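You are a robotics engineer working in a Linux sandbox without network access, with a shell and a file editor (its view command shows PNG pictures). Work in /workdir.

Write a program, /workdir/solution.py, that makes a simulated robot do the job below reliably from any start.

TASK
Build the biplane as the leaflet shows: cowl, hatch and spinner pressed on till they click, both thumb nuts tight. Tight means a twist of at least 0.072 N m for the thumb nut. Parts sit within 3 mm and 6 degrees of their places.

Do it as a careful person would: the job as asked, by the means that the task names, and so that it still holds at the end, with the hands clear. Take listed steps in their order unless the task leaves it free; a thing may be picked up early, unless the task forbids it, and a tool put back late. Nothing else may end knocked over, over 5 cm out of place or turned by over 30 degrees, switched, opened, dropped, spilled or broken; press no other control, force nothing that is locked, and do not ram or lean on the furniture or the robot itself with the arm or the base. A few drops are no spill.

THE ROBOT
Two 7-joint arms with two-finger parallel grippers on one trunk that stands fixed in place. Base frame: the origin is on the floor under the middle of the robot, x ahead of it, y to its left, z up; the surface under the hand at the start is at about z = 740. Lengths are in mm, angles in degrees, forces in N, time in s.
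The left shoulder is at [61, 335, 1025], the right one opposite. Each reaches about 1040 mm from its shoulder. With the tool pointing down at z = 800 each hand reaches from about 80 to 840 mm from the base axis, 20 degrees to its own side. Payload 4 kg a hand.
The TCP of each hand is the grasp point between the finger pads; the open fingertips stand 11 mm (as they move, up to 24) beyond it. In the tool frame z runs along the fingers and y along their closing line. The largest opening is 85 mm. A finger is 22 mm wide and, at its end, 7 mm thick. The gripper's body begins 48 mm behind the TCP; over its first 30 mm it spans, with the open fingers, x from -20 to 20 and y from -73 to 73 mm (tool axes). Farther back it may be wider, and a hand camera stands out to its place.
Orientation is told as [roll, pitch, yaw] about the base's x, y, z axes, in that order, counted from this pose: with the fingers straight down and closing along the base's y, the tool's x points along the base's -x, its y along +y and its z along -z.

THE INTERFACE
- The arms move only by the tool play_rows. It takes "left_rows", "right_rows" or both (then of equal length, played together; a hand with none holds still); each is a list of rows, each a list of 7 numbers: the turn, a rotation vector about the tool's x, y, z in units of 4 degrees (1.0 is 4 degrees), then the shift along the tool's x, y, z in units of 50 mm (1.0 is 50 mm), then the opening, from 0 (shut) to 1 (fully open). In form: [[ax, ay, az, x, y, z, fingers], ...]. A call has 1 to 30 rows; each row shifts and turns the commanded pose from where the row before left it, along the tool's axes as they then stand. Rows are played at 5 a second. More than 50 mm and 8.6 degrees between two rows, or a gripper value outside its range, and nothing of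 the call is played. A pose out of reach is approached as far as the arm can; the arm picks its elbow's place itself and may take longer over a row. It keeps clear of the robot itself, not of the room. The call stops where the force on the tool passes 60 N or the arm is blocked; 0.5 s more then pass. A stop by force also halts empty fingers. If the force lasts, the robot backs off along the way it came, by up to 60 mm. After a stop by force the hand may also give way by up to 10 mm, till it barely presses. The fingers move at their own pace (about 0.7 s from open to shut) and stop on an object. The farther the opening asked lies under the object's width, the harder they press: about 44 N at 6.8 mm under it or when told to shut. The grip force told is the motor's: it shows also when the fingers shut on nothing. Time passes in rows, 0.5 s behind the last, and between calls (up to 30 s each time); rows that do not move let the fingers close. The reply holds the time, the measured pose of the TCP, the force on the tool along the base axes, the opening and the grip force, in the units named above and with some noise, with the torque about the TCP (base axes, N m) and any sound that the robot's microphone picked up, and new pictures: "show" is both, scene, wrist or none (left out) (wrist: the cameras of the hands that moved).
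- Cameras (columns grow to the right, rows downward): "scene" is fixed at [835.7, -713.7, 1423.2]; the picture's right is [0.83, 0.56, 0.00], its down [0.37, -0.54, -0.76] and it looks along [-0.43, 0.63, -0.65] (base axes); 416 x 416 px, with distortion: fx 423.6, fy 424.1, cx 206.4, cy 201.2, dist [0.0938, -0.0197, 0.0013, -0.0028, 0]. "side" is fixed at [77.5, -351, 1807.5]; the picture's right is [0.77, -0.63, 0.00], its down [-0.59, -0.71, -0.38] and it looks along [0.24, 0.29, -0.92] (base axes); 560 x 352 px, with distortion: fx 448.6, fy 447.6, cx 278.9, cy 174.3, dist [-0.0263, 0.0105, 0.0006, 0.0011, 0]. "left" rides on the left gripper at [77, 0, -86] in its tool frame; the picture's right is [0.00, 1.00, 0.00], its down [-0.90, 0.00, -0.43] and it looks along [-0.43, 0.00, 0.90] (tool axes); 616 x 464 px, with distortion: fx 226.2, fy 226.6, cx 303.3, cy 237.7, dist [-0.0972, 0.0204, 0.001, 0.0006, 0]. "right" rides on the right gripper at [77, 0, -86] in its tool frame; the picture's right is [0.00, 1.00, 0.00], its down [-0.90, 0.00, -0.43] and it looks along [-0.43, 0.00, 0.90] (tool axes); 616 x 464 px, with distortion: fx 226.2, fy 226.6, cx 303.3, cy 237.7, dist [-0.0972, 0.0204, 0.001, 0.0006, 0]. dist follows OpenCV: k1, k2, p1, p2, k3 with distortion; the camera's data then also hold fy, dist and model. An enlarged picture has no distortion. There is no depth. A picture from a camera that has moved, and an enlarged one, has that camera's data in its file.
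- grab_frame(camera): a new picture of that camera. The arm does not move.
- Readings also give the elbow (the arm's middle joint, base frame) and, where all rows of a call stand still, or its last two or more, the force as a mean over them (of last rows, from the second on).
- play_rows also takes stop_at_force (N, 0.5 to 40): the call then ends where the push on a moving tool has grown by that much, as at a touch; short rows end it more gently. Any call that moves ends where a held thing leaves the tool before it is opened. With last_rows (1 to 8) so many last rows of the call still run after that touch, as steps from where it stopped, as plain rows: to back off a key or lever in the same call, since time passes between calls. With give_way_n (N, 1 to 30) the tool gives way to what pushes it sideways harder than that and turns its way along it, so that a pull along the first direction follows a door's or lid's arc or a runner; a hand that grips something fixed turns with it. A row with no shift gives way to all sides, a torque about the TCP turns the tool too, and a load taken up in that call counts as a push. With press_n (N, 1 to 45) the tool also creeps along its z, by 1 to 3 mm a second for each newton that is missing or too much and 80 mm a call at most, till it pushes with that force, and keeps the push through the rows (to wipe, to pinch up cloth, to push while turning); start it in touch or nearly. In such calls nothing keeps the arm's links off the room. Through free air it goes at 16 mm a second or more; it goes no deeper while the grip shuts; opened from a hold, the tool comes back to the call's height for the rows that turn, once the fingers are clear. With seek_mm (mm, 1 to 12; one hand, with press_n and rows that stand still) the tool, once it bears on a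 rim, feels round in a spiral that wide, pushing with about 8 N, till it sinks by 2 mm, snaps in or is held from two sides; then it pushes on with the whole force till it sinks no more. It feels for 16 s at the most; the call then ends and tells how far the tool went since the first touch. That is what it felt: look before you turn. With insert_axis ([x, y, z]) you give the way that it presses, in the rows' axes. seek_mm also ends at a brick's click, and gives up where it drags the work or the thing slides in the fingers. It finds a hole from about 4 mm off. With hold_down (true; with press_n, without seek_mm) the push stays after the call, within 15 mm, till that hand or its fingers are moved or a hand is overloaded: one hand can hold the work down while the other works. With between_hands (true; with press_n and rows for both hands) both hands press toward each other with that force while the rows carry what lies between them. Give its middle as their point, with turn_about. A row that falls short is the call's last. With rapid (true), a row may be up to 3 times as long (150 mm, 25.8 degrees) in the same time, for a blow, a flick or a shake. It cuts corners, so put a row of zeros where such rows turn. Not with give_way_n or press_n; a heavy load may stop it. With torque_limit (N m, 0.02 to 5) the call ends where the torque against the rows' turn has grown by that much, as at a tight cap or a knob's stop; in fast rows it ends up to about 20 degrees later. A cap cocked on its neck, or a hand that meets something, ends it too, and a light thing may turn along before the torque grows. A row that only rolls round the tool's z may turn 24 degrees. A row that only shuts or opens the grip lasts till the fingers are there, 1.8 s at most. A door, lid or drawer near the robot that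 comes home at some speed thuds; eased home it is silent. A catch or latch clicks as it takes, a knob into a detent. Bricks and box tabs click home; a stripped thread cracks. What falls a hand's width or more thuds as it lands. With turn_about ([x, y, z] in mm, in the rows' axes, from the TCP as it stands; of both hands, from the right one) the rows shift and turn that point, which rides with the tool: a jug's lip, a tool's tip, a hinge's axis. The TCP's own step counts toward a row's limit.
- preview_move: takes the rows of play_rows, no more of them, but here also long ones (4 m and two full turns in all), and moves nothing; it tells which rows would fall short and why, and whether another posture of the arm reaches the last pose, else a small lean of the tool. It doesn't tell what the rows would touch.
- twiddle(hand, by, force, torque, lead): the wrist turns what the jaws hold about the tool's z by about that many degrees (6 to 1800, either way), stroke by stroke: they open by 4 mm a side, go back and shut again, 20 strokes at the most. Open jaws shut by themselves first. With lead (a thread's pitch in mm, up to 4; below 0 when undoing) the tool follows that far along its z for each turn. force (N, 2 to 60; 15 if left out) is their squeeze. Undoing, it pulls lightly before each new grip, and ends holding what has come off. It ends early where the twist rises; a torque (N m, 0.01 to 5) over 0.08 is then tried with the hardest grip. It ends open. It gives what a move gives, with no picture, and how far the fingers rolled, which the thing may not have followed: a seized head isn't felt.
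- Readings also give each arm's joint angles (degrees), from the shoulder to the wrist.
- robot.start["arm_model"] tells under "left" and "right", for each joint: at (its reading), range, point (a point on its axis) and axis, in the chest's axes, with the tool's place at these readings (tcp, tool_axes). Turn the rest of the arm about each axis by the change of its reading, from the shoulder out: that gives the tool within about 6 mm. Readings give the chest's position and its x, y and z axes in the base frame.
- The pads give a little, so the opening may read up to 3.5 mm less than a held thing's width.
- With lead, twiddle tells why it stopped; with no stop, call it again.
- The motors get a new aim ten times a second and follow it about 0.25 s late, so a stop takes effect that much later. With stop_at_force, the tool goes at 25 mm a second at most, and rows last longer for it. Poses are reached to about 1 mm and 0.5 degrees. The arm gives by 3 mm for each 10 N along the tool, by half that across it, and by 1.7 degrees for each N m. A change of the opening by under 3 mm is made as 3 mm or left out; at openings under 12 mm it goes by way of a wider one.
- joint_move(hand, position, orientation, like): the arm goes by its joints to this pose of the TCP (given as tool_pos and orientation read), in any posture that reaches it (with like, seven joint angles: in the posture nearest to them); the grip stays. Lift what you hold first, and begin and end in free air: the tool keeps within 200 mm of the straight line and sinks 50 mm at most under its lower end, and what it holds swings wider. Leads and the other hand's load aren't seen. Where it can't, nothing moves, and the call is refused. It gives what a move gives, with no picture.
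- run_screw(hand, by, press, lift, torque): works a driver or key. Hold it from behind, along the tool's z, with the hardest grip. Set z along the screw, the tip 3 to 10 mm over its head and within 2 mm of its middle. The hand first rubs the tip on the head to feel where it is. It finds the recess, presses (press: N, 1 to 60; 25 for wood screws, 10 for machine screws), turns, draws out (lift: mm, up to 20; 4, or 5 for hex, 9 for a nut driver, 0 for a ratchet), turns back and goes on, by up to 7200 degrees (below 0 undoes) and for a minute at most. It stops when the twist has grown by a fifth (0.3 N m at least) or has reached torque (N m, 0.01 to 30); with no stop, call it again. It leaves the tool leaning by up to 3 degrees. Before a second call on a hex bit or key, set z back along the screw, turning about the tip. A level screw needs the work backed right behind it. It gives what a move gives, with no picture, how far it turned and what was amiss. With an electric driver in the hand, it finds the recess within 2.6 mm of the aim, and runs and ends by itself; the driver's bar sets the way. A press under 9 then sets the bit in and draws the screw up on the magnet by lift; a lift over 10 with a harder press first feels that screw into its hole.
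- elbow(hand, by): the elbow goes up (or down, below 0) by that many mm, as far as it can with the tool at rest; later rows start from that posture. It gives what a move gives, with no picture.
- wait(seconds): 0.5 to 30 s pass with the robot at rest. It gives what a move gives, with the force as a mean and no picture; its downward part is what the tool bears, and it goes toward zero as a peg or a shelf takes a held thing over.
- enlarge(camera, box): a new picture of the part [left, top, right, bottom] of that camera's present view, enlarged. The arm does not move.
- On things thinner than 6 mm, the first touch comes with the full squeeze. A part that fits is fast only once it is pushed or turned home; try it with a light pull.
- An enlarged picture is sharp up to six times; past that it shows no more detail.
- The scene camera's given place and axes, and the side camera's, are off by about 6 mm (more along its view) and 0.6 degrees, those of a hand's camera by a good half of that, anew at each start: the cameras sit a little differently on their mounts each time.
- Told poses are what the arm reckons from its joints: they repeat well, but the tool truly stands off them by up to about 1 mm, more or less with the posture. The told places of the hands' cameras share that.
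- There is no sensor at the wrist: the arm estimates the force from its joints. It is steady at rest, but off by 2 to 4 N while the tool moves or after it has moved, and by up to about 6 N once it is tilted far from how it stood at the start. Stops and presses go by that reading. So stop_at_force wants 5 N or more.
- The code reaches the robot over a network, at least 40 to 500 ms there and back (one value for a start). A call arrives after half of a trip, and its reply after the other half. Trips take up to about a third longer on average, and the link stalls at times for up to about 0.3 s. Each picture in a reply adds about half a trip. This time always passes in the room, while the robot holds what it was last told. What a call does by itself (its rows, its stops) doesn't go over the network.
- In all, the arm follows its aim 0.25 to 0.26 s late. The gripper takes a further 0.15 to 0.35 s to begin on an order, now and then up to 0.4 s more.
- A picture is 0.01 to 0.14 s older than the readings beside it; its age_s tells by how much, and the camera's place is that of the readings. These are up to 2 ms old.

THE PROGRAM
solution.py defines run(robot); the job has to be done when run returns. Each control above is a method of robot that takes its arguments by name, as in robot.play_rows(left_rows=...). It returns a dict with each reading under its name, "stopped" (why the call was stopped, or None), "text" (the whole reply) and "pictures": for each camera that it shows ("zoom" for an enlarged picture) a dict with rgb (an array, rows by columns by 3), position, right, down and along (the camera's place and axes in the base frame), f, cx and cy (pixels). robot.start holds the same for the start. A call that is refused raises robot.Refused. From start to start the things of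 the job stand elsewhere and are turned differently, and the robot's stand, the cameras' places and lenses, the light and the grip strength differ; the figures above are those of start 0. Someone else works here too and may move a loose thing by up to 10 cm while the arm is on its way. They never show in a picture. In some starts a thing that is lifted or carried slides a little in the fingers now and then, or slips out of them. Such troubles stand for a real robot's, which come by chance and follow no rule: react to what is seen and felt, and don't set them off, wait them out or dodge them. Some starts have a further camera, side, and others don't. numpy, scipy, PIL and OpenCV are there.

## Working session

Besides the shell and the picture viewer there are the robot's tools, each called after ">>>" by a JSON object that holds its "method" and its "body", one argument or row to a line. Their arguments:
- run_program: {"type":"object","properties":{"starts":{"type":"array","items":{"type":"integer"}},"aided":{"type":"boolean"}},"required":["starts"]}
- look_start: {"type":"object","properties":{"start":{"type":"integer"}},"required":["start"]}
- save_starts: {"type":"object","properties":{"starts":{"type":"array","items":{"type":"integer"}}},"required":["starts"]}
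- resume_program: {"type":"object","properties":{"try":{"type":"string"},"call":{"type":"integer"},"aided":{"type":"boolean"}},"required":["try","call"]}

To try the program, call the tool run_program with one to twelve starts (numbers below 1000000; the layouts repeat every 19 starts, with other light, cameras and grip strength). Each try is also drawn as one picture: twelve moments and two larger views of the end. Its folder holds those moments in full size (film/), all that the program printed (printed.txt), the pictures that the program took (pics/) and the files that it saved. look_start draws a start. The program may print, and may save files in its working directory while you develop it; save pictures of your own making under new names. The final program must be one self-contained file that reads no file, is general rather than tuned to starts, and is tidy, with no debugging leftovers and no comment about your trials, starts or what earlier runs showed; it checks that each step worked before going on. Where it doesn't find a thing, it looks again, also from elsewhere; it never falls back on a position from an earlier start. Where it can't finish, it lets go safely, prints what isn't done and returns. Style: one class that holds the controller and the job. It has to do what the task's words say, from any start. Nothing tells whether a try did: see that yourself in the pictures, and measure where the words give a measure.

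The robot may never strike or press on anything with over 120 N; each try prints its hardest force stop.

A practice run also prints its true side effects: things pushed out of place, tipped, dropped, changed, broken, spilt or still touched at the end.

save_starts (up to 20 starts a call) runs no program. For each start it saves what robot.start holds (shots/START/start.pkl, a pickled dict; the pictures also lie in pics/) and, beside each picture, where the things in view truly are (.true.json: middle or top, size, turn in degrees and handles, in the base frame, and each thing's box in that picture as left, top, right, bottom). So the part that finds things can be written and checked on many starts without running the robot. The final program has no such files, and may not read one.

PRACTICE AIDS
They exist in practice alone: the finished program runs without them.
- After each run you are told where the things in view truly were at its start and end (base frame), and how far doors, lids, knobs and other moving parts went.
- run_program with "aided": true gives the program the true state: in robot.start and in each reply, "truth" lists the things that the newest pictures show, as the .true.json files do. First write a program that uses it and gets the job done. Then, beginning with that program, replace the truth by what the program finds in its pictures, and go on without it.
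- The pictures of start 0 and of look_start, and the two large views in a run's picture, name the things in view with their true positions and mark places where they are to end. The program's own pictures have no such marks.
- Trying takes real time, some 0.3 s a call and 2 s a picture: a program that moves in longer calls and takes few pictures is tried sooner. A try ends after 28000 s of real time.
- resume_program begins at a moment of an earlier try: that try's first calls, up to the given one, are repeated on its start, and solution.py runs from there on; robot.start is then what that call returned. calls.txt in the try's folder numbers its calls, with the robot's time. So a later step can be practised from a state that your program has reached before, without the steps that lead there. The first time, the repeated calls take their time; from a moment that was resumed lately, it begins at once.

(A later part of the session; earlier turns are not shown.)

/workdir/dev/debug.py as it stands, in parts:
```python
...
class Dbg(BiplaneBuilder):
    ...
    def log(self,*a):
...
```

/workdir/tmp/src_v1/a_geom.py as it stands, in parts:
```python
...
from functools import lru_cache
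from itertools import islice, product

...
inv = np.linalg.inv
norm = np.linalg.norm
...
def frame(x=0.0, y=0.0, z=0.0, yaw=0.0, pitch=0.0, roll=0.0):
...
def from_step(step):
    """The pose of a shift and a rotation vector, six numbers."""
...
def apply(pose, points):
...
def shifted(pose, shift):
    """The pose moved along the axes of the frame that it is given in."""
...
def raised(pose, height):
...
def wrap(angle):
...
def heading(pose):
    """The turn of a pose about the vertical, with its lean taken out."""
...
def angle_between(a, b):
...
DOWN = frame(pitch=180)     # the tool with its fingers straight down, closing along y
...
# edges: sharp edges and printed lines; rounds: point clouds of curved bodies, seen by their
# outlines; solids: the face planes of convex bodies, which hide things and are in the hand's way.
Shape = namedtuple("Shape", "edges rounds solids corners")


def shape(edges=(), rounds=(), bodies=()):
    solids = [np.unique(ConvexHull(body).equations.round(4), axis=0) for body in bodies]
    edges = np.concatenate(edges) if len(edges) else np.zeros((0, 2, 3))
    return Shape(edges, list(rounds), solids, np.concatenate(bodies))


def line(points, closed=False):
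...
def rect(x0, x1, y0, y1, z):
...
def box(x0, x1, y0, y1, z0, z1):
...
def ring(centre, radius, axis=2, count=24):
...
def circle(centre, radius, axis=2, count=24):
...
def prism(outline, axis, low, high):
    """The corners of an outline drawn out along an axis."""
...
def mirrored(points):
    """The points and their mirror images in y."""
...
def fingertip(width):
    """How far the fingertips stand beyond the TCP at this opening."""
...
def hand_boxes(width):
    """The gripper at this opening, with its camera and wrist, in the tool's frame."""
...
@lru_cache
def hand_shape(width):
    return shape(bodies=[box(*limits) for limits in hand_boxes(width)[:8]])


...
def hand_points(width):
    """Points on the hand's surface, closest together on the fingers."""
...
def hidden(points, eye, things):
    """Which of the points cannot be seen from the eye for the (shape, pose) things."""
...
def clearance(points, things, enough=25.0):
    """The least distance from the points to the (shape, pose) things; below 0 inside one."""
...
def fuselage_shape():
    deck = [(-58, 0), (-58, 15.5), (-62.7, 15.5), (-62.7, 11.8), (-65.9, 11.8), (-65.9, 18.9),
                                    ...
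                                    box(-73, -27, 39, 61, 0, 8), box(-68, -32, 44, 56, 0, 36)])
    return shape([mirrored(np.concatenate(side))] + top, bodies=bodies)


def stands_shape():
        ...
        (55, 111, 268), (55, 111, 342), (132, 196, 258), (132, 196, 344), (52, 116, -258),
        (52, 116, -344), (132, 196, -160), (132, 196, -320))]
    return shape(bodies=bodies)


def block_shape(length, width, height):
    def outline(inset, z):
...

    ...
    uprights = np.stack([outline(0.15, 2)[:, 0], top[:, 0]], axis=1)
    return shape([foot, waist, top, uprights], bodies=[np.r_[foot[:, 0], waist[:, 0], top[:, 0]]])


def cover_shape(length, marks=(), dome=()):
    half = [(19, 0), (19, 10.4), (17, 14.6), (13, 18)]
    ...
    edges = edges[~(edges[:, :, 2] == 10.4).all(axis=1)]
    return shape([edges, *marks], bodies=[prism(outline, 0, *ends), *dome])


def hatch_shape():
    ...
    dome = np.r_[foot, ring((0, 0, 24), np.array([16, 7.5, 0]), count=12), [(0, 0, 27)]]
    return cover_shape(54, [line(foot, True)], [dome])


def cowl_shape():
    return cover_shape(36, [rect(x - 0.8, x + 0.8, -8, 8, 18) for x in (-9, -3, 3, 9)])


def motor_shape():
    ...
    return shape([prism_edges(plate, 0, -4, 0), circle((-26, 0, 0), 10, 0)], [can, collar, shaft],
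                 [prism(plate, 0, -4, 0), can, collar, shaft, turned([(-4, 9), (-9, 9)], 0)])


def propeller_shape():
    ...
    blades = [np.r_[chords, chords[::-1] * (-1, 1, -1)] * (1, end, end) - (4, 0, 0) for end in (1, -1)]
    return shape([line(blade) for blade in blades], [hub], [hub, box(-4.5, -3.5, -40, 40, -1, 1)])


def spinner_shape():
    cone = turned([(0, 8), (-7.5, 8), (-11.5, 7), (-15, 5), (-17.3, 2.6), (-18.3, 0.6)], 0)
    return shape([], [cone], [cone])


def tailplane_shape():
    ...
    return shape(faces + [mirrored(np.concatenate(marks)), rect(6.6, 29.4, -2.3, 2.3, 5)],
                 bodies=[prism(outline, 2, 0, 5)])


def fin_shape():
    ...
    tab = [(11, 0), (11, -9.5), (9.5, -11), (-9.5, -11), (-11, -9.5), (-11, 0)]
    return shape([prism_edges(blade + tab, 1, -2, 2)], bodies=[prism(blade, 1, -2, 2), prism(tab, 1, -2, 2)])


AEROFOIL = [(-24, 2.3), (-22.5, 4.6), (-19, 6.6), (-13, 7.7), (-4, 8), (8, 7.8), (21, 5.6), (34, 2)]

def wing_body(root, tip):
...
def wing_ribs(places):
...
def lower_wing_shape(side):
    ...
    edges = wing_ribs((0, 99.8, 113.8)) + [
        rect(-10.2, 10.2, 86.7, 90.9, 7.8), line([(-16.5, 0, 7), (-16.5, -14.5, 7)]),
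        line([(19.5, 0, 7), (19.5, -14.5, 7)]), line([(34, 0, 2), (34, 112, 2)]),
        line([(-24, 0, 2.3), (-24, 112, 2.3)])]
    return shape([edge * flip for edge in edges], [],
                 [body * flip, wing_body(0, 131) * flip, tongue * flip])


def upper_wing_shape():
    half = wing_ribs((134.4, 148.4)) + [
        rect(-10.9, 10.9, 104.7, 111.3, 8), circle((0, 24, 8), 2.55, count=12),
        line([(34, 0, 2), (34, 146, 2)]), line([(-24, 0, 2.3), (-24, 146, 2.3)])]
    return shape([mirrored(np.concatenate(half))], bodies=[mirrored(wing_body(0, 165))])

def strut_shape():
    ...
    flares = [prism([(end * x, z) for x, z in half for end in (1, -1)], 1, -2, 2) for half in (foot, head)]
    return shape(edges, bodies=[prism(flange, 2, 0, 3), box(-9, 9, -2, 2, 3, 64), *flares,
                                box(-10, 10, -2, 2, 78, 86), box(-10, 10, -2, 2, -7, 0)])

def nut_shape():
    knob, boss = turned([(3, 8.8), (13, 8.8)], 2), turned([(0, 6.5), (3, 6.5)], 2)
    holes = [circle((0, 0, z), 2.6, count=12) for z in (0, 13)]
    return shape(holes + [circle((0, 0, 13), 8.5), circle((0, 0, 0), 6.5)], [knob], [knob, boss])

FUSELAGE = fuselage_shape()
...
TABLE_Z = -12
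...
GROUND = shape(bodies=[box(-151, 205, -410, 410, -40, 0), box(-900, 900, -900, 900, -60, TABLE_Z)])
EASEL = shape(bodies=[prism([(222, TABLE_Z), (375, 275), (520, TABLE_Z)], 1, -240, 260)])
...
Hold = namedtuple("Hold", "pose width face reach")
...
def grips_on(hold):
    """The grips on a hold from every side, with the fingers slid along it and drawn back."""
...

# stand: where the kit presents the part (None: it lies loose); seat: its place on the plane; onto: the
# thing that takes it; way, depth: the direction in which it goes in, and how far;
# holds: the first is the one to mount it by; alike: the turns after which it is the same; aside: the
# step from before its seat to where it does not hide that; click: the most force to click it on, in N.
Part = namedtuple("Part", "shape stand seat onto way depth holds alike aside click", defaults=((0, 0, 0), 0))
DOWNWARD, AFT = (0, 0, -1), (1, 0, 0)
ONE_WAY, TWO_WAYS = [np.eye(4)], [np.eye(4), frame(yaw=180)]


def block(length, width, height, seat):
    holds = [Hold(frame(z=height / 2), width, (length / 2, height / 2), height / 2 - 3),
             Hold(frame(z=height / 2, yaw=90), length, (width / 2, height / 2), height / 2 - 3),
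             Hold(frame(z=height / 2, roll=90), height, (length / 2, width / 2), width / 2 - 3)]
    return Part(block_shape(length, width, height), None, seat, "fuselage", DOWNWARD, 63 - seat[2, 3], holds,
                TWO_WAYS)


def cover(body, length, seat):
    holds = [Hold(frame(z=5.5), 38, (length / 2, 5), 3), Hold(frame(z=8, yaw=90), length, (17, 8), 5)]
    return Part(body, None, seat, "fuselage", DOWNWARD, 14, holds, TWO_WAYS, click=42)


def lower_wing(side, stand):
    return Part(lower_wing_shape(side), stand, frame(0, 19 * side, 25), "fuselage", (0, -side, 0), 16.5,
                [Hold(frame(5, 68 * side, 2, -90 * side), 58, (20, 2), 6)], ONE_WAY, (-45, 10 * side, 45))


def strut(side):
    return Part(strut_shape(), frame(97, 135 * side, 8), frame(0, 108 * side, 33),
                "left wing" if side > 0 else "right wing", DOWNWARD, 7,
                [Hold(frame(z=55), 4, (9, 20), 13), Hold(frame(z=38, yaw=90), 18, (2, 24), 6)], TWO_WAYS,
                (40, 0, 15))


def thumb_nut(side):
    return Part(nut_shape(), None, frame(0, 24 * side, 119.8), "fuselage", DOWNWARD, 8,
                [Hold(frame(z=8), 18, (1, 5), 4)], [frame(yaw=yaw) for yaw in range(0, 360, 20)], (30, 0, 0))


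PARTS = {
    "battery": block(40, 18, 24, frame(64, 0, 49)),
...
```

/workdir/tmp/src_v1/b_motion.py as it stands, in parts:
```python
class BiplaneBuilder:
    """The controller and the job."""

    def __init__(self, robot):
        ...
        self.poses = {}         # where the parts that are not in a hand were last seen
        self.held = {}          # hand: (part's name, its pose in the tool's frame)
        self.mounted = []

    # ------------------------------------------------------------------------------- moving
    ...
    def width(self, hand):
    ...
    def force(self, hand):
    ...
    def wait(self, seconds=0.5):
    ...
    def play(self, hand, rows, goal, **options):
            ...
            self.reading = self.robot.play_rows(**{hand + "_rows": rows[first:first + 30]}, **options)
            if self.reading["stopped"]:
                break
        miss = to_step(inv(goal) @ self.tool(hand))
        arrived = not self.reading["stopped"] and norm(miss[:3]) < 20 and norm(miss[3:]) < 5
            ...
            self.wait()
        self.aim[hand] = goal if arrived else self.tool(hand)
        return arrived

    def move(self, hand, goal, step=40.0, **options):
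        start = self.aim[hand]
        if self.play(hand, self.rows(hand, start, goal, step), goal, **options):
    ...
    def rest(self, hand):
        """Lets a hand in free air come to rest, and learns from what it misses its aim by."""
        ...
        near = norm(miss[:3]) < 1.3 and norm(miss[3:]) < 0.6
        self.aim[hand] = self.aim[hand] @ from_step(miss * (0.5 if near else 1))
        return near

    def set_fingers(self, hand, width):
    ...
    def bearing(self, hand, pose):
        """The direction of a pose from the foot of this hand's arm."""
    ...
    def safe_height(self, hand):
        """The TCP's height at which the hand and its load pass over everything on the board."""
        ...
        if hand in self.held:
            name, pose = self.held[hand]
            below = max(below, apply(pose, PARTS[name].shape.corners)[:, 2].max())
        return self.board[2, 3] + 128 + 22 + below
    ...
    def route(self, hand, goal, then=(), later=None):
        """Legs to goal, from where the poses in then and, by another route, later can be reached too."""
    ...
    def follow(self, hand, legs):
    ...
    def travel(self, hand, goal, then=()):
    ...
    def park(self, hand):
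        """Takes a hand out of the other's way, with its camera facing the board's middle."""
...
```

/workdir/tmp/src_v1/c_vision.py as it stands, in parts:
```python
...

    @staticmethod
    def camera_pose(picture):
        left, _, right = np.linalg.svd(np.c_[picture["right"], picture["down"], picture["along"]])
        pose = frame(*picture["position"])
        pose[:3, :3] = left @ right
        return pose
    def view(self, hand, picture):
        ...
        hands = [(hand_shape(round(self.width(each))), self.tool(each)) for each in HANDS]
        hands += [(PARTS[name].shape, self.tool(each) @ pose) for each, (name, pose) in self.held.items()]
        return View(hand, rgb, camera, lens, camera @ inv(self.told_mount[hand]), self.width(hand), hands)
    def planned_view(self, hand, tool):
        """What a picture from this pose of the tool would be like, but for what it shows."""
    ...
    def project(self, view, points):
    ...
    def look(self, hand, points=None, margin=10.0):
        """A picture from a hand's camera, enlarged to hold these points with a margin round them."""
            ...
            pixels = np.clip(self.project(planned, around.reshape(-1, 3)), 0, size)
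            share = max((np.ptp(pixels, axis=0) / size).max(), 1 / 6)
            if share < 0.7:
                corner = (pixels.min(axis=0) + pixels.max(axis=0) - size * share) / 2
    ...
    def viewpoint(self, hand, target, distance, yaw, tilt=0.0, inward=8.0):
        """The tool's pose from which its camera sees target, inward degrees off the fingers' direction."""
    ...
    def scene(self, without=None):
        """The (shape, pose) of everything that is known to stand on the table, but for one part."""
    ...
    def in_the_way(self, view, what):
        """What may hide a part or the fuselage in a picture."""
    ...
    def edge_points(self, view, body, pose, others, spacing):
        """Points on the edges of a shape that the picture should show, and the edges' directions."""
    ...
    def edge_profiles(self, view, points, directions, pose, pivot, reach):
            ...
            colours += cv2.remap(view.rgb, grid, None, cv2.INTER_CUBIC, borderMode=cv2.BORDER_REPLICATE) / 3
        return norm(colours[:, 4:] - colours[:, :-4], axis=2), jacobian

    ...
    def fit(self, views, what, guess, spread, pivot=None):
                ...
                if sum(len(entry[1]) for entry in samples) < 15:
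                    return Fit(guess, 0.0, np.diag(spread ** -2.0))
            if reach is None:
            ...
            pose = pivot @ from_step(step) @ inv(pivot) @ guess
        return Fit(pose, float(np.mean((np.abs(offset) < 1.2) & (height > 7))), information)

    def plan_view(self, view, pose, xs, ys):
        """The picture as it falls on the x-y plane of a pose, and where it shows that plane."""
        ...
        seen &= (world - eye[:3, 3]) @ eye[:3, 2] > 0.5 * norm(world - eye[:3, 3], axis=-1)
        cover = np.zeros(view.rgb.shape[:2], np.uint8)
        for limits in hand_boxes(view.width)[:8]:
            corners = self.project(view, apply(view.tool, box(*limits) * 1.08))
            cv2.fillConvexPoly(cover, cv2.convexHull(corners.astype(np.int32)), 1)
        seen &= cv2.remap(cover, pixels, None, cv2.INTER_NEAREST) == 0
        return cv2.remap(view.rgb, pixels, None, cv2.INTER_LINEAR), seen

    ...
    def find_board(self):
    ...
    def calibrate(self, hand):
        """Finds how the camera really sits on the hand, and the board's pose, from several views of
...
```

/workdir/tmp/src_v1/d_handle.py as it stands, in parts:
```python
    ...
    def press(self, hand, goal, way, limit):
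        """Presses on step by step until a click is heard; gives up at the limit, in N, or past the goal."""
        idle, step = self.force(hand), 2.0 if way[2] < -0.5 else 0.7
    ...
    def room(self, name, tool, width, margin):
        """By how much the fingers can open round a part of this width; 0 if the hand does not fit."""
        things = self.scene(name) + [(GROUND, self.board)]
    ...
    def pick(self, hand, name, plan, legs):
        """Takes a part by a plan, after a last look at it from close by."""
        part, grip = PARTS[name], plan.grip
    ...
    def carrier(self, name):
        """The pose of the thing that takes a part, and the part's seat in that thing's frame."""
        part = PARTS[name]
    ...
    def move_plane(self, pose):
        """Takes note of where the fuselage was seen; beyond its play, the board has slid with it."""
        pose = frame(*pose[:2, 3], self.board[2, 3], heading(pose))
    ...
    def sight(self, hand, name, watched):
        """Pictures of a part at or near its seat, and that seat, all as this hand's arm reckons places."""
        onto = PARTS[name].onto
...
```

```bash
cd /workdir && python3 - <<'E'
s=open('src/a_geom.py').read()
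def rep(a,b,n=1):
    global s
    assert s.count(a)>=1,a
    s=s.replace(a,b) if n==0 else s.replace(a,b,n)
rep('''# outlines; solids: the face planes of convex bodies, which hide things and are in the hand's way.
Shape = namedtuple("Shape", "edges rounds solids corners")


def shape(edges=(), rounds=(), bodies=()):
    solids = [np.unique(ConvexHull(body).equations.round(4), axis=0) for body in bodies]
    edges = np.concatenate(edges) if len(edges) else np.zeros((0, 2, 3))
    return Shape(edges, list(rounds), solids, np.concatenate(bodies))
''','''# outlines; bodies, solids: the corners and the face planes of convex bodies, which hide things and are
# in the hand's way; tints: its colours, before a "|" those that it is looked for by.
Shape = namedtuple("Shape", "edges rounds solids corners bodies tints")

# The logarithms of red and of blue over green, less those of the mat.
TINTS = {"mat": (0, 0), "table": (0.08, 0.32), "grey": (0.2, 0.13), "wood": (0.32, -0.12), "gold": (0.33, -0.55),
         "yellow": (0.42, -1.15), "red": (1.05, -0.1), "green": (-0.22, -0.28), "blue": (-0.1, 0.58)}


def shape(edges=(), rounds=(), bodies=(), tints=" ".join(TINTS)):
    solids = [np.unique(ConvexHull(body).equations.round(4), axis=0) for body in bodies]
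    edges = np.concatenate(edges) if len(edges) else np.zeros((0, 2, 3))
    return Shape(edges, list(rounds), solids, np.concatenate(bodies), bodies, tints)
''')
rep('''def hand_shape(width):
    return shape(bodies=[box(*limits) for limits in hand_boxes(width)[:8]])''','''def hand_shape(width, count=8):
    """The gripper's shape; with a count of None also that of its camera and wrist."""
    return shape(bodies=[box(*limits) for limits in hand_boxes(width)[:count]])''')
rep("+ top, bodies=bodies)",'+ top, bodies=bodies, tints="red wood grey")')
rep('''(132, 196, -320))]
    return shape(bodies=bodies)''','''(132, 196, -320))]
    return shape(bodies=bodies, tints="wood gold grey")''')
rep("def block_shape(length, width, height):","def block_shape(length, width, height, tints):")
rep("bodies=[np.r_[foot[:, 0], waist[:, 0], top[:, 0]]])","[], [np.r_[foot[:, 0], waist[:, 0], top[:, 0]]], tints)")
rep("def cover_shape(length, marks=(), dome=()):","def cover_shape(length, marks, tints, dome=()):")
rep("shape([edges, *marks], bodies=[prism(outline, 0, *ends), *dome])","shape([edges, *marks], [], [prism(outline, 0, *ends), *dome], tints)")
rep("cover_shape(54, [line(foot, True)], [dome])",'cover_shape(54, [line(foot, True)], "red | grey blue", [dome])')
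rep("for x in (-9, -3, 3, 9)])",'for x in (-9, -3, 3, 9)], "grey")')
rep("turned([(-4, 9), (-9, 9)], 0)])",'turned([(-4, 9), (-9, 9)], 0)], "gold wood | yellow grey")')
rep("[hub], [hub, box(-4.5, -3.5, -40, 40, -1, 1)])",'[hub],\n                 [hub, *(np.r_[blade, blade + (0.3, 0, 0)] for blade in blades)], "grey")')
rep("shape([], [cone], [cone])",'shape([], [cone], [cone], "yellow")')
rep("bodies=[prism(outline, 2, 0, 5)])",'[], [prism(outline, 2, 0, 5)], "yellow red | grey")')
rep("bodies=[prism(blade, 1, -2, 2), prism(tab, 1, -2, 2)])",'[], [prism(blade, 1, -2, 2), prism(tab, 1, -2, 2)],\n                 "red | wood grey")')
rep("[(-24, 2.3), (-22.5, 4.6), (-19, 6.6), (-13, 7.7), (-4, 8), (8, 7.8), (21, 5.6), (34, 2)]","[(-24, 3.4), (-22.5, 5.1), (-19, 7), (-13, 8), (8, 8), (21, 5.9), (34.1, 2.4)]")
rep("line([(34, 0, 2), (34, 112, 2)])","line([(34.1, 0, 2.4), (34.1, 112, 2.4)])")
rep("line([(-24, 0, 2.3), (-24, 112, 2.3)])","line([(-24, 0, 3.4), (-24, 112, 3.4)])")
rep("86.7, 90.9, 7.8)","86.7, 90.9, 8)")
rep("tongue * flip])",'tongue * flip], "yellow red wood | grey")')
rep("wing_ribs((134.4, 148.4))","wing_ribs((134.2, 148.2))")
rep("rect(-10.9, 10.9, 104.7, 111.3, 8), circle((0, 24, 8), 2.55,","rect(-10.8, 10.8, 104.8, 111.4, 8), circle((0, 24, 8), 2.65,")
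rep("line([(34, 0, 2), (34, 146, 2)]), line([(-24, 0, 2.3), (-24, 146, 2.3)])","line([(34.1, 0, 2.4), (34.1, 146, 2.4)]), line([(-24, 0, 3.4), (-24, 146, 3.4)])")
rep("bodies=[mirrored(wing_body(0, 165))])",'[], [mirrored(wing_body(0, 165))], "yellow red | grey")')
rep('''    return shape(edges, bodies=[prism(flange, 2, 0, 3), box(-9, 9, -2, 2, 3, 64), *flares,
                                box(-10, 10, -2, 2, 78, 86), box(-10, 10, -2, 2, -7, 0)])''','''    return shape(edges, [], [prism(flange, 2, 0, 3), box(-10, 10, -2, 2, -7, 86), *flares], "wood | grey")''')
rep("box(-10, 10, -2, 2, -7, 86)","box(-9, 9, -2, 2, -7, 86)")
rep("[knob], [knob, boss])",'[knob], [knob, boss], "grey")')
rep("turned([(3, 8.8), (13, 8.8)], 2)","turned([(3, 8.7), (13, 8.7)], 2)")
a=s.index("# stand: where the kit"); 
s=s[:a]+'''# stand: where the kit presents the part (None: it lies loose); seat: its place on the plane; onto: the
# thing that takes it; way, depth: the direction in which it goes in, and how far; holds: the first is
# the best to mount it by; alike: the turns after which it is the same; aside: the step from before its
# seat to where it does not hide that; click: the most force to click it on, in N; thread: how much of
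# its way it is screwed; yields: whether the plane tips under a push there, so that no touch is felt.
Part = namedtuple("Part", "shape stand seat onto way depth holds alike aside click thread yields",
                  defaults=((0, 0, 0), 0, 0, False))
DOWNWARD, AFT = (0, 0, -1), (1, 0, 0)
ONE_WAY, TWO_WAYS = [np.eye(4)], [np.eye(4), frame(yaw=180)]


def block(length, width, height, tints, seat):
    holds = [Hold(frame(z=height / 2), width, (length / 2, height / 2), height / 2 - 3),
             Hold(frame(z=height / 2, yaw=90), length, (width / 2, height / 2), height / 2 - 3),
             Hold(frame(z=height / 2, roll=90), height, (length / 2, width / 2), width / 2 - 3)]
    return Part(block_shape(length, width, height, tints), None, seat, "fuselage", DOWNWARD, 63 - seat[2, 3],
                holds, TWO_WAYS)


def cover(body, length, seat):
    holds = [Hold(frame(z=5.5), 38, (length / 2, 5), 3), Hold(frame(z=8, yaw=90), length, (17, 8), 5)]
    return Part(body, None, seat, "fuselage", DOWNWARD, 14, holds, TWO_WAYS, click=42)


def lower_wing(side, stand):
    return Part(lower_wing_shape(side), stand, frame(0, 19 * side, 25), "fuselage", (0, -side, 0), 16.5,
                [Hold(frame(5, 68 * side, 2, -90 * side), 58, (20, 2), 6)], ONE_WAY, (-45, 10 * side, 45))


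def strut(side):
    return Part(strut_shape(), frame(97, 135 * side, 8), frame(0, 108 * side, 33),
                "left wing" if side > 0 else "right wing", DOWNWARD, 7,
                [Hold(frame(z=55), 4, (9, 20), 13), Hold(frame(z=38, yaw=90), 18, (2, 24), 6)], TWO_WAYS,
                (40, 0, 15), yields=True)


def thumb_nut(side):
    return Part(nut_shape(), None, frame(0, 24 * side, 120), "upper wing", DOWNWARD, 8.5,
                [Hold(frame(z=8), 17.5, (1, 5), 4)], [frame(yaw=yaw) for yaw in range(0, 360, 30)], (30, 0, 0),
                thread=4.6)


PARTS = {       # in the leaflet's order
    "battery": block(40, 18, 24, "blue | grey", frame(64, 0, 49)),
    "receiver": block(24, 20, 20, "green | grey", frame(-39, 0, 53)),
    "hatch": cover(hatch_shape(), 54, frame(64, 0, 60)),
    "cowl": cover(cowl_shape(), 36, frame(-39, 0, 60)),
    "motor": Part(motor_shape(), frame(-20.8, 235, 16), frame(-58.3, 0, 44), "fuselage", DOWNWARD, 32,
                  [Hold(frame(-21), 22, (3, 1), 6)], ONE_WAY, (32, 0, 20)),
    "propeller": Part(propeller_shape(), frame(-14.8, 335, 30), frame(-87.3, 0, 44), "motor", AFT, 13,
                      [Hold(frame(-4), 80, (1, 2), 7)], [np.eye(4), frame(roll=180)]),
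    "spinner": Part(spinner_shape(), frame(-52.2, -340, 30, pitch=-3.5), frame(-95.3, 0, 44), "motor", AFT, 5,
                    [Hold(frame(-12.5), 16, (9, 1), 6)], [frame(roll=roll) for roll in range(0, 360, 30)],
                    click=16),
    "tailplane": Part(tailplane_shape(), frame(70.5, 305, 12), frame(148, 0, 60), "fuselage", DOWNWARD, 8,
                      [Hold(frame(15, 0, 2.5, 90), 42, (11, 2.5), 1.5)], ONE_WAY, (42, 0, 0)),
    "fin": Part(fin_shape(), frame(163.2, 178.6, 11), frame(166.3, 0, 66), "tailplane", DOWNWARD, 12,
                [Hold(frame(5, 0, 25), 4, (12, 15), 7)], ONE_WAY),
    "left wing": lower_wing(1, frame(158.7, 239.3, 12)),
    "right wing": lower_wing(-1, frame(79, -239.2, 12)),
    "left strut": strut(1),
    "right strut": strut(-1),
    "upper wing": Part(upper_wing_shape(), frame(159, -240, 12), frame(0, 0, 112), "fuselage", DOWNWARD, 16.5,
                       [Hold(frame(5, 0, 2, 90), 58, (20, 2), 5)], ONE_WAY, (-55, 0, 0)),
    "left nut": thumb_nut(1),
    "right nut": thumb_nut(-1),
}


def shape_of(what):
    return PARTS[what].shape if what in PARTS else FUSELAGE


def middle_of(name):
    corners = PARTS[name].shape.corners
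    return (corners.min(axis=0) + corners.max(axis=0)) / 2


def size_of(name):
    return 2 * norm(PARTS[name].shape.corners - middle_of(name), axis=1).max()


def turn_between(name, a, b):
    """The least angle between two poses of a part."""
    cosine = max(np.trace((a @ turn)[:3, :3].T @ b[:3, :3]) - 1 for turn in PARTS[name].alike) / 2
    return np.degrees(np.arccos(np.clip(cosine, -1, 1)))


@lru_cache
def postures(name):
    """The poses in which a part can rest on the plane z = 0, with its middle over the origin."""
    corners, middle = PARTS[name].shape.corners, middle_of(name)
    faces = ConvexHull(corners - middle).equations
    normals, found = [], []
    for *normal, offset in faces[np.argsort(-faces[:, 3])]:
        normal = np.array(normal)
        stable = (faces[:, :3] @ normal * -offset + faces[:, 3]).max() < 0.02
        if stable and all(angle_between(normal, known) > 25 for known in normals):
            normals += [turn[:3, :3] @ normal for turn in PARTS[name].alike]
            pose = frame(z=-offset)
            pose[:3, :3] = Rotation.align_vectors([DOWNWARD], [normal])[0].as_matrix()
            found.append(pose @ frame(*-middle))
    return found


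# rgb: the picture; camera: its told pose; lens: fx, fy, cx, cy and distortion; tool, width: its hand
# then; hands: the (shape, pose) of both hands and what they held.
View = namedtuple("View", "hand rgb camera lens tool width hands")
# score: the share of the model's edges that the pictures show; doubt: how far off it may be sideways.
Fit = namedtuple("Fit", "pose score doubt")
# pose, target: the part's pose before and after; gap: how much wider than it the fingers come down.
Plan = namedtuple("Plan", "grip pose target gap")
# pose: the part's pose in the tool's frame; width: the opening at which the fingers stopped on it.
Load = namedtuple("Load", "name pose width")

HANDS = {"left": 1, "right": -1}
FULL_OPENING = 85.0
GOOD_FIT = 0.58
TOUCH = 6           # N
PITCH = 0.8         # of the studs' thread
TIGHT = 0.14        # N m: twice what is asked, and less than half of what twists the plane out of its chocks

'''
open('src/a_geom.py','w').write(s)

s=open('src/b_motion.py').read()
rep('''"""The controller and the job."""''','''"""The controller and the job.  A step that goes wrong raises a RuntimeError, and is tried anew."""''')
rep('''        self.held = {}          # hand: (part's name, its pose in the tool's frame)
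        self.mounted = []
''','''        self.held = {}          # hand: Load
        self.mounted = []
        self.clicked = False

    @staticmethod
    def require(condition, complaint):
        if not condition:
            raise RuntimeError(complaint)

    @staticmethod
    def other(hand):
        return "right" if hand == "left" else "left"
''')
rep('''            if self.reading["stopped"]:
                break
''','''            self.clicked |= "snap" in (self.reading.get("heard") or "")
            if self.reading["stopped"]:
                break
''')
rep('''        self.aim[hand] = goal if arrived else self.tool(hand)
        return arrived
''','''        self.aim[hand] = goal if arrived else self.tool(hand)
        if hand in self.held and self.width(hand) < self.held[hand].width / 2:
            raise RuntimeError(f"the {self.held.pop(hand).name} slipped out of the fingers")
        return arrived
''')
rep('''            name, pose = self.held[hand]
''','''            name, pose, _ = self.held[hand]
''')
rep('''        self.aim[hand] = self.aim[hand] @ from_step(miss * (0.5 if near else 1))
        return near
''','''        self.aim[hand] = self.aim[hand] @ from_step(miss * (0.5 if near else 1))
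''')
open('src/b_motion.py','w').write(s)

s=open('src/c_vision.py').read()
rep("for each, (name, pose) in self.held.items()]","for each, (name, pose, _) in self.held.items()]")
rep('''            share = max((np.ptp(pixels, axis=0) / size).max(), 1 / 6)
            if share < 0.7:''','''            per_mm = planned.lens[0] / norm(points - planned.camera[:3, 3], axis=1).min()
            share = max((np.ptp(pixels, axis=0) / size).max(), 1 / 6, per_mm / 3.5)     # the models are no finer
            if share < 0.8:''')
rep('''        return norm(colours[:, 4:] - colours[:, :-4], axis=2), jacobian''','''        colours = 255 * (np.maximum(colours, 0) / 255) ** 0.7
        return norm(colours[:, 4:] - colours[:, :-4], axis=2), jacobian''')
rep("return Fit(guess, 0.0, np.diag(spread ** -2.0))","return Fit(guess, 0.0, np.inf)")
rep('''        return Fit(pose, float(np.mean((np.abs(offset) < 1.2) & (height > 7))), information)''','''        score = float(np.mean((np.abs(offset) < 1.2) & (height > 7)))
        return Fit(pose, score, np.sqrt(np.diag(inv(information))[:2].max()))''')
rep('''        cover = np.zeros(view.rgb.shape[:2], np.uint8)
        for limits in hand_boxes(view.width)[:8]:
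            corners = self.project(view, apply(view.tool, box(*limits) * 1.08))
            cv2.fillConvexPoly(cover, cv2.convexHull(corners.astype(np.int32)), 1)
        seen &= cv2.remap(cover, pixels, None, cv2.INTER_NEAREST) == 0
''','''        seen &= cv2.remap(self.silhouettes(view, view.hands, 4), pixels, None, cv2.INTER_NEAREST) == 0
''')
rep('''    def plan_view(self''','''    def silhouettes(self, view, things, margin):
        """A mask of the pixels that the (shape, pose) things cover, with a margin in mm."""
        mask, eye = np.zeros(view.rgb.shape[:2], np.uint8), self.eye(view)
        for cloud in [apply(pose, cloud) for body, pose in things for cloud in body.bodies]:
            depth = (cloud - eye[:3, 3]) @ eye[:3, 2]
            if depth.min() > 5:
                hull = cv2.convexHull(self.project(view, cloud).astype(np.int32))
                cv2.fillConvexPoly(mask, hull, 1)
                cv2.polylines(mask, [hull], True, 1, int(2 + 2 * margin * view.lens[0] / depth.mean()))
        return mask

    def plan_view(self''')
rep('''
    @staticmethod
    def other(hand):
        return "right" if hand == "left" else "left"
''','')
open('src/c_vision.py','w').write(s)
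E
git init -q 2>/dev/null; rm src/d_handle.py
cat > src/d_search.py <<'E'

    # ------------------------------------------------------------------- finding parts that lie loose

    def ground(self, point):
        """The height of the mat or the table under a point."""
        x, y, _ = apply(inv(self.board), point)
        return self.board[2, 3] + (0 if -151 < x < 205 and abs(y) < 410 else TABLE_Z)

    def nearer_hands(self, point):
        return sorted(HANDS, key=lambda hand: -HANDS[hand] * (point[1] - self.board[1, 3] / 2))

    def rays(self, view, pixels):
        """The directions of pixels in their camera's frame, one unit deep."""
        fx, fy, cx, cy, distortion = view.lens
        matrix = np.array([[fx, 0, cx], [0, fy, cy], [0, 0, 1]])
        flat = cv2.undistortPoints(np.array(pixels, float).reshape(-1, 1, 2), matrix, distortion)[:, 0]
        return np.c_[flat, np.ones(len(flat))]

    def tints(self, view):
        """For each pixel the nearest of the TINTS, with the mat and the table as the measure of the light."""
        logs = np.log(cv2.GaussianBlur(view.rgb, (0, 0), 0.6) + 4)
        colours = logs[..., ::2] - logs[..., 1:2]
        columns, rows = np.mgrid[4:colours.shape[1]:12, 4:colours.shape[0]:12].reshape(2, -1)
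        eye = inv(self.board) @ self.eye(view)
        rays = self.rays(view, np.c_[columns, rows]) @ eye[:3, :3].T
        x, y, _ = (eye[:3, 3] - rays * eye[2, 3] / rays[:, 2:]).T
        outside = np.maximum(np.abs(x - 27) - 178, np.abs(y) - 410)
        casts = colours[rows, columns] - np.where(outside[:, None] < 0, TINTS["mat"], TINTS["table"])
        bare = (outside < 25) & (self.silhouettes(view, self.scene() + view.hands, 2)[rows, columns] == 0)
        cast = np.median(casts[bare] if bare.any() else casts, axis=0)
        return np.array(list(TINTS))[norm(colours[:, :, None] - cast - list(TINTS.values()), axis=3).argmin(axis=2)]

    def blobs(self, view, name, per_mm):
        """The outlines of the patches that have a part's colours and are not accounted for, and a mask of
        what could not be told from that part."""
        own = PARTS[name].shape.tints.split("|")[0].split()
        tints = self.tints(view)
        known = [thing for thing in self.scene() + view.hands
                 if thing[0] is not EASEL and set(own) & set(thing[0].tints.split())]
        known = self.silhouettes(view, known, 1.5)
        mask = np.isin(tints, own).astype(np.uint8) * (1 - known)
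        for operation, size in ((cv2.MORPH_OPEN, max(3, int(2.2 * per_mm))), (cv2.MORPH_CLOSE, int(2 + per_mm))):
            mask = cv2.morphologyEx(mask, operation, cv2.getStructuringElement(cv2.MORPH_ELLIPSE, (size | 1,) * 2))
        outlines = cv2.findContours(mask, cv2.RETR_EXTERNAL, cv2.CHAIN_APPROX_NONE)[0]
        return [outline[:, 0] for outline in outlines], known

    def candidates(self, view, name):
        """The places that a picture from high above suggests for a part, the likeliest first."""
        eye, found = self.eye(view), []
        for outline in self.blobs(view, name, 0.6)[0]:
            rays = self.rays(view, outline) @ eye[:3, :3].T
            points = eye[:3, 3] + rays * (self.board[2, 3] + 8 - eye[2, 3]) / np.minimum(rays[:, 2:], -0.1)
            (x, y), radius = cv2.minEnclosingCircle(points[:, :2].astype(np.float32))
            spot = np.array([x, y, self.board[2, 3] + 8])
            along, across, _ = apply(inv(self.board), spot)
            outside = max(abs(along - 27) - 178, abs(across) - 410, 0)
            size = 2 * radius / size_of(name)
            if 0.4 < size < 1.6 and outside < (120 if along > 0 else 45):
                found.append((abs(np.log(size)) + outside / 60, spot))
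        return [spot for _, spot in sorted(found, key=lambda entry: entry[0])]

    def outline_planes(self, view, name, spot):
        """Planes through the camera that touch the part seen at a spot: outward normals and offsets."""
        eye = self.eye(view)
        per_mm = view.lens[0] / norm(spot - eye[:3, 3])
        outlines, unclear = self.blobs(view, name, per_mm)
        centre, size = self.project(view, spot), size_of(name) * per_mm
        outlines = [outline for outline in outlines if 0.3 * size < np.ptp(outline, axis=0).max() < 1.5 * size
                    and norm(outline.mean(axis=0) - centre) < size / 2 + 15 * per_mm]
        if not outlines:
            return np.zeros((0, 4))
        outline = max(outlines, key=lambda o: cv2.contourArea(o) ** 0.5 - norm(o.mean(axis=0) - centre) / 2)
        unclear |= self.silhouettes(view, view.hands, 1.5)
        unclear[[0, -1]] = unclear[:, [0, -1]] = 1
        unclear = cv2.dilate(unclear, np.ones((7, 7), np.uint8))
        ways = ring((0, 0, 0), 1, count=20)[:, :2]
        extents = self.rays(view, outline)[:, :2] @ ways.T
        normals = np.c_[ways, -extents.max(axis=0)] @ eye[:3, :3].T
        normals /= norm(normals, axis=1)[:, None]
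        columns, rows = outline[extents.argmax(axis=0)].T
        return np.c_[normals, normals @ eye[:3, 3]][unclear[rows, columns] == 0]

    def guesses(self, name, planes, turns, level, count):
        """The few poses, with one of these turns each, that best fill the outline planes."""
        planes = np.r_[planes, [(0, 0, -0.3, -0.3 * level)]]
        corners = PARTS[name].shape.corners
        corners = corners[ConvexHull(corners).vertices]
        slack = planes[:, 3] - (planes[:, :3] @ turns @ corners.T).max(axis=2)
        places = np.linalg.lstsq(planes[:, :3], slack.T, rcond=None)[0].T
        poses = []
        for i in np.argsort(np.abs(places @ planes[:, :3].T - slack).mean(axis=1))[:300]:
            pose = frame(*places[i])
            pose[:3, :3] = turns[i]
            if len(poses) < count and all(turn_between(name, pose, known) > 20 for known in poses):
                poses.append(pose)
        return poses

    def recognise(self, views, name, spot):
        """The best fit of a part near a spot: at rest on the mat or the table, or else leaning."""
        planes = np.concatenate([self.outline_planes(view, name, spot) for view in views])
        if len(planes) < 8:
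            return Fit(None, 0.0, np.inf)
        level, fits = self.ground(spot), []
        for posture in postures(name):
            turns = np.array([(frame(yaw=yaw) @ posture)[:3, :3] for yaw in range(0, 360, 6)])
            for guess in self.guesses(name, planes, turns, level, 3):
                middle = apply(guess, middle_of(name))
                guess[2, 3] = self.ground(middle) + posture[2, 3]
                fits.append(self.fit(views, name, guess, (2.5, 2.5, 0.5, 0.6, 0.6, 6), frame(*middle)))
        best = max(fits, key=lambda fit: fit.score)
        if best.score < 0.75:
            for guess in self.guesses(name, planes, Rotation.random(4000, 0).as_matrix(), level, 14):
                fit = self.fit(views, name, guess, (2, 2, 2, 7, 7, 7), frame(*apply(guess, middle_of(name))))
                fits.append(fit._replace(score=fit.score - 0.08))
        return max(fits, key=lambda fit: fit.score)

    def examine(self, name, spot):
        """Looks at a spot from two sides, and takes note of the part if it is there."""
        for hand in self.nearer_hands(spot):
            self.park(self.other(hand))
            self.opening[hand] = FULL_OPENING
            views, used = [], []
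            for turn in (0, 90, 180, 45, 135, -45, 225, -90):
                yaw = self.bearing(hand, frame(*spot)) + HANDS[hand] * (turn + 20)
                tool = self.viewpoint(hand, spot, max(305, 1.2 * size_of(name)), yaw, 0, 26)
                blind = hidden(spot[None] + (0, 0, 4), self.planned_view(hand, tool).camera[:3, 3], self.scene()[:2])
                if (len(views) < 2 and all(abs(wrap(turn - each)) > 80 for each in used) and not blind[0]
                        and clearance(apply(tool, hand_points(FULL_OPENING)), self.scene()) >= 20
                        and self.travel(hand, tool)):
                    self.wait()
                    views.append(self.look(hand, [spot], 0.4 * size_of(name) + 16))
                    used.append(turn)
                    if not len(self.outline_planes(views[0], name, spot)):
                        return False
            if views:
                fit = self.recognise(views, name, spot)
                if fit.score >= GOOD_FIT:
                    self.poses[name] = fit.pose
                return fit.score >= GOOD_FIT
        return False

    def missing(self):
        return [name for name in PARTS if name not in self.poses]

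    def search(self, side=-1):
        """Looks over the board from one place after another, till the places of all parts are known."""
        tried = []
        for x, y, yaw in ((30, 210, 0), (20, 230, 180), (30, 60, 60), (30, 330, 270)):
            for sign in (side, -side):
                hand = "left" if sign > 0 else "right"
                tool = self.viewpoint(hand, apply(self.board, (x, sign * y, 0)), 400, sign * yaw, 0, 8)
                if not self.missing():
                    return
                self.park(self.other(hand))
                self.opening[hand] = FULL_OPENING
                if not self.travel(hand, tool):
                    continue
                self.wait()
                view = self.look(hand)
                for name in self.missing():
                    for spot in self.candidates(view, name)[:3]:
                        if sum(name == each and norm(spot - place) < 15 for each, place in tried) < 2:
                            if self.examine(name, spot):
                                break
                            tried.append((name, spot))
E
cat > src/e_handle.py <<'E'

    # ---------------------------------------------------------------------------- taking a part

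    def corners(self, name, pose):
        return apply(pose, PARTS[name].shape.corners)

    def room(self, name, tool, width, margin):
        """By how much the fingers can open round a part of this width; 0 if the hand does not fit."""
        things = self.scene(name) + [(GROUND, self.board)]

        def fits(opening):
            return clearance(apply(tool, hand_points(min(round(opening), FULL_OPENING))), things, 3) >= margin

        return next((gap for gap in (16, 10, 6) if fits(width + gap)), 0) if fits(width) else 0

    def plans(self, name, lying, target, most_lean=62.0, facing=None):
        """The ways to take a part as it lies and bring it to a target, best first.  facing is the side of
        the hand on which its camera had best be there."""
        part = PARTS[name]
        grips = [grip._replace(cost=grip.cost + 25 * (hold is not part.holds[0]))
                 for hold in part.holds for grip in grips_on(hold)]
        tools, costs = np.array([grip.tool for grip in grips]), np.array([grip.cost for grip in grips])
        options = []
        for before, after in product(part.alike, part.alike if facing is not None else ONE_WAY):
            leans = [np.degrees(np.arccos(np.clip(-(pose @ tools)[:, 2, 2], -1, 1)))
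                     for pose in (lying @ before, target @ after)]
            cost = costs + 0.4 * sum(leans)
            if facing is not None:
                cost = cost + 10 * (1 - (target @ after @ tools)[:, :3, 0] @ facing)
            options += [(cost[i], grips[i], lying @ before, target @ after)
                        for i in np.flatnonzero((leans[0] < 62) & (leans[1] < most_lean))]
        options.sort(key=lambda option: option[0])
        rooms, offered = {}, []

        def room(tool, width, margin):
            key = (tool.round(1) + 0).tobytes(), margin
            if key not in rooms:
                rooms[key] = self.room(name, tool, width, margin)
            return rooms[key]

        for margin, least in ((2.0, 10), (0.9, 6)):
            for _, grip, pose, end in options:
                turns = np.r_[pose @ grip.tool, end @ grip.tool][:, :3]
                if any(np.abs(turns - each).max() < 0.1 for each in offered):
                    continue
                gap = room(end @ grip.tool, grip.width, 0.9) and room(pose @ grip.tool, grip.width, margin)
                if gap >= least:
                    offered.append(turns)
                    yield Plan(grip, pose, end, gap)

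    def plans_to_seat(self, name, lying):
        part = PARTS[name]
        facing = (part.holds[0].pose @ DOWN)[:3, 0]
        if part.thread:     # so that the other camera sees the nut between the fingers
            facing = (0, HANDS[self.nearer_hands(lying[:3, 3])[0]], 0)
        most_lean = 1 if part.thread else 31 if part.click else 62
        return self.plans(name, lying, self.plane @ part.seat, most_lean, self.board[:3, :3] @ facing)

    def free_spot(self, name, near):
        """A place on the mat with much room round it, not far from a point."""
        things = self.scene(name)
        spots = [apply(self.board, (x, y, 0)) for x in range(-100, 161, 20) for y in range(-340, 341, 20)]
        return frame(*max(spots, key=lambda spot: clearance([spot + (0, 0, 5)], things, 60 + size_of(name) / 2)
                          - 0.08 * norm(spot - near)))

    def plans_to_mat(self, name, lying):
        """The ways to lay a part down elsewhere, in the postures that bring it nearest to being mounted."""
        spot = self.free_spot(name, lying[:3, 3])
        up = lying[2, :3]

        def distance(posture):
            ready = next(self.plans_to_seat(name, spot @ posture), None) is not None
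            same = min(angle_between(up, (posture @ turn)[2, :3]) for turn in PARTS[name].alike) < 20
            return angle_between(posture[2, :3], (0, 0, 1)) + (0 if ready else 400 if same else 200)

        for posture in sorted(postures(name), key=distance):
            ways = [self.plans(name, lying, spot @ frame(yaw=yaw) @ posture) for yaw in range(0, 360, 90)]
            for plans in islice(zip_longest(*ways), 6):
                yield from filter(None, plans)

    def choose(self, name, plans):
        """The first plan that an arm can follow, with that hand and its route; None if there is none."""
        hands = self.nearer_hands(self.poses[name][:3, 3])
        while batch := list(islice(plans, 8)):
            for hand, plan in product(hands, batch):
                self.park(self.other(hand))
                grasp = plan.pose @ plan.grip.tool
                legs = self.route(hand, grasp @ frame(z=-45), [grasp], plan.target @ plan.grip.tool)
                if legs:
                    return hand, plan, legs
        return None

    def pick(self, hand, name, plan, legs):
        """Takes a part by a plan, after a last look at it from close by."""
        part, grip = PARTS[name], plan.grip
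        self.opening[hand] = min(grip.width + plan.gap, FULL_OPENING)
        self.require(self.follow(hand, legs), "the arm did not get to the part")
        self.rest(hand)
        view = self.look(hand, self.corners(name, plan.pose))
        fit = self.fit([view], name, plan.pose, (2.5, 2.5, 0.3, 0.5, 0.5, 3), frame(*apply(plan.pose, middle_of(name))))
        del self.poses[name]
        self.require(fit.score >= GOOD_FIT, f"the {name} is not where it was")
        grasp = fit.pose @ grip.tool
        self.move(hand, grasp @ frame(z=-35))
        if not self.move(hand, grasp, 4, stop_at_force=8):
            self.poses = {each: pose for each, pose in self.poses.items()
                          if each in self.mounted or PARTS[each].stand is not None}
            raise RuntimeError(f"the fingers met something on their way to the {name}")
        self.set_fingers(hand, 0)
        self.require(max(1.5, grip.width - 4) < self.width(hand) < grip.width + 4, f"the fingers missed the {name}")
        x, _, z = (inv(self.tool(hand)) @ grasp)[:3, 3]
        self.held[hand] = Load(name, frame(x, 0, z) @ inv(grip.tool), self.width(hand))
        places = [self.plane @ part.seat] + ([self.board @ part.stand] if part.way == AFT else [])
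        if any(norm((fit.pose - place)[:3, 3]) < part.depth + 3 for place in places):
            self.move(hand, shifted(self.aim[hand], self.board[:3, :3] @ part.way * -max(18, part.depth + 4)), 3)
        self.move(hand, raised(self.aim[hand], 24), 4)

    # --------------------------------------------------------------------------- putting a part on

    def push(self, hand, goal):
        """Creeps to goal; False if it touched something on the way."""
        distance = norm(goal[:3, 3] - self.aim[hand][:3, 3])
        return self.move(hand, goal, max(1.0, distance / 29), stop_at_force=TOUCH)

    def press(self, hand, goal, way, limit):
        """Presses on step by step until a click is heard; gives up at the limit, in N, or past the goal."""
        idle, step = self.force(hand), 2.0 if way[2] < -0.5 else 0.7
        for _ in range(30):
            if self.clicked or (idle - self.force(hand)) @ way > limit or (self.tool(hand) - goal)[:3, 3] @ way > 4:
                break
            self.move(hand, shifted(self.aim[hand], way * step))

    def carrier(self, name):
        """The pose of the thing that takes a part, and the part's seat in that thing's frame."""
        part = PARTS[name]
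        if part.onto in PARTS:
            return self.poses[part.onto], inv(PARTS[part.onto].seat) @ part.seat
        return self.plane, part.seat

    def move_plane(self, pose):
        """Takes note of where the fuselage was seen; beyond its play, the board has slid with it."""
        pose = frame(*pose[:2, 3], self.board[2, 3], heading(pose))
        slid = norm((pose - self.board)[:2, 3]) > 5
        change = pose @ inv(self.plane)
        for name in self.poses if slid else self.mounted:
            self.poses[name] = change @ self.poses[name]
        self.plane, self.board = pose, change @ self.board if slid else self.board

    def watch(self, hand, name, pose, seat):
        """Brings this free hand's camera to where it sees from the side a part that the other hand is to
        take from its pose to its seat; False if it cannot."""
        other = self.other(hand)
        body = hand_shape(round(self.width(other)), None)
        busy = [(body, self.tool(other)), (body, seat @ inv(pose) @ self.tool(other)), (PARTS[name].shape, pose)]
        options = []
        for swing, tilt in product((0, 25, -25), (22, 8)):
            yaw = heading(self.board) + HANDS[hand] * (swing - 90)
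            tool = self.viewpoint(hand, apply(pose, middle_of(name)), 310, yaw, tilt, 38)
            view = self.planned_view(hand, tool)
            seen, _ = self.edge_points(view, PARTS[name].shape, pose, self.in_the_way(view, name), 1)
            if clearance(apply(tool, hand_points(FULL_OPENING)), busy + self.scene()) >= 20:
                options.append((len(seen) * (1 - abs(swing) / 200) * (1 + tilt / 60), tool))
        self.opening[hand] = FULL_OPENING
        options.sort(key=lambda option: -option[0])
        return any(self.travel(hand, tool) for _, tool in options)

    def look_at_seat(self, hand, name, pose):
        """A picture of a part and of the edges that lie nearest to its seat, both lengthwise and across."""
        onto, (stood, offset) = PARTS[name].onto, self.carrier(name)
        view = self.planned_view(hand, self.tool(hand))
        points, directions = self.edge_points(view, shape_of(onto), stood, self.in_the_way(view, onto), 1)
        order = np.argsort(norm(points - apply(offset, middle_of(name)), axis=1))
        marks = [points[order[np.abs(directions[order, axis]) > 0.8][:80]] for axis in (0, 1)]
        return self.look(hand, np.r_[self.corners(name, pose), apply(stood, np.concatenate(marks))], 6)

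    def sight(self, hand, name, pose, watched):
        """Pictures of a part at or near its seat, and that seat, all as this hand's arm reckons places."""
        onto, (stood, offset) = PARTS[name].onto, self.carrier(name)
        views = [self.look_at_seat(each, name, pose) for each in (hand, self.other(hand))[:1 + watched]]
        for play in (1.5, 6):
            fits = [self.fit([view], onto, stood, (play, play, height, 0.3, 0.3, play / 3), stood @ offset)
                    for view, height in zip(views, (0.4, 0.8))]
            sure = [fit.score >= GOOD_FIT and fit.doubt < 0.5 for fit in fits]
            if any(sure):
                break
        self.require(any(sure), f"the {onto} is not to be seen in its place")
        stood = fits[sure.index(True)].pose
        if all(sure) and watched:
            views[1] = views[1]._replace(camera=stood @ inv(fits[1].pose) @ views[1].camera)
        if onto in PARTS:
            self.poses[onto] = stood
        else:
            self.move_plane(stood)
        return views, stood @ offset

    def measure_load(self, hand, views):
        """Finds how the part really lies in the fingers, where it may have slid or turned."""
        load, tool = self.held[hand], views[0].tool
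        pads = tool @ frame(z=fingertip(load.width) - 6)
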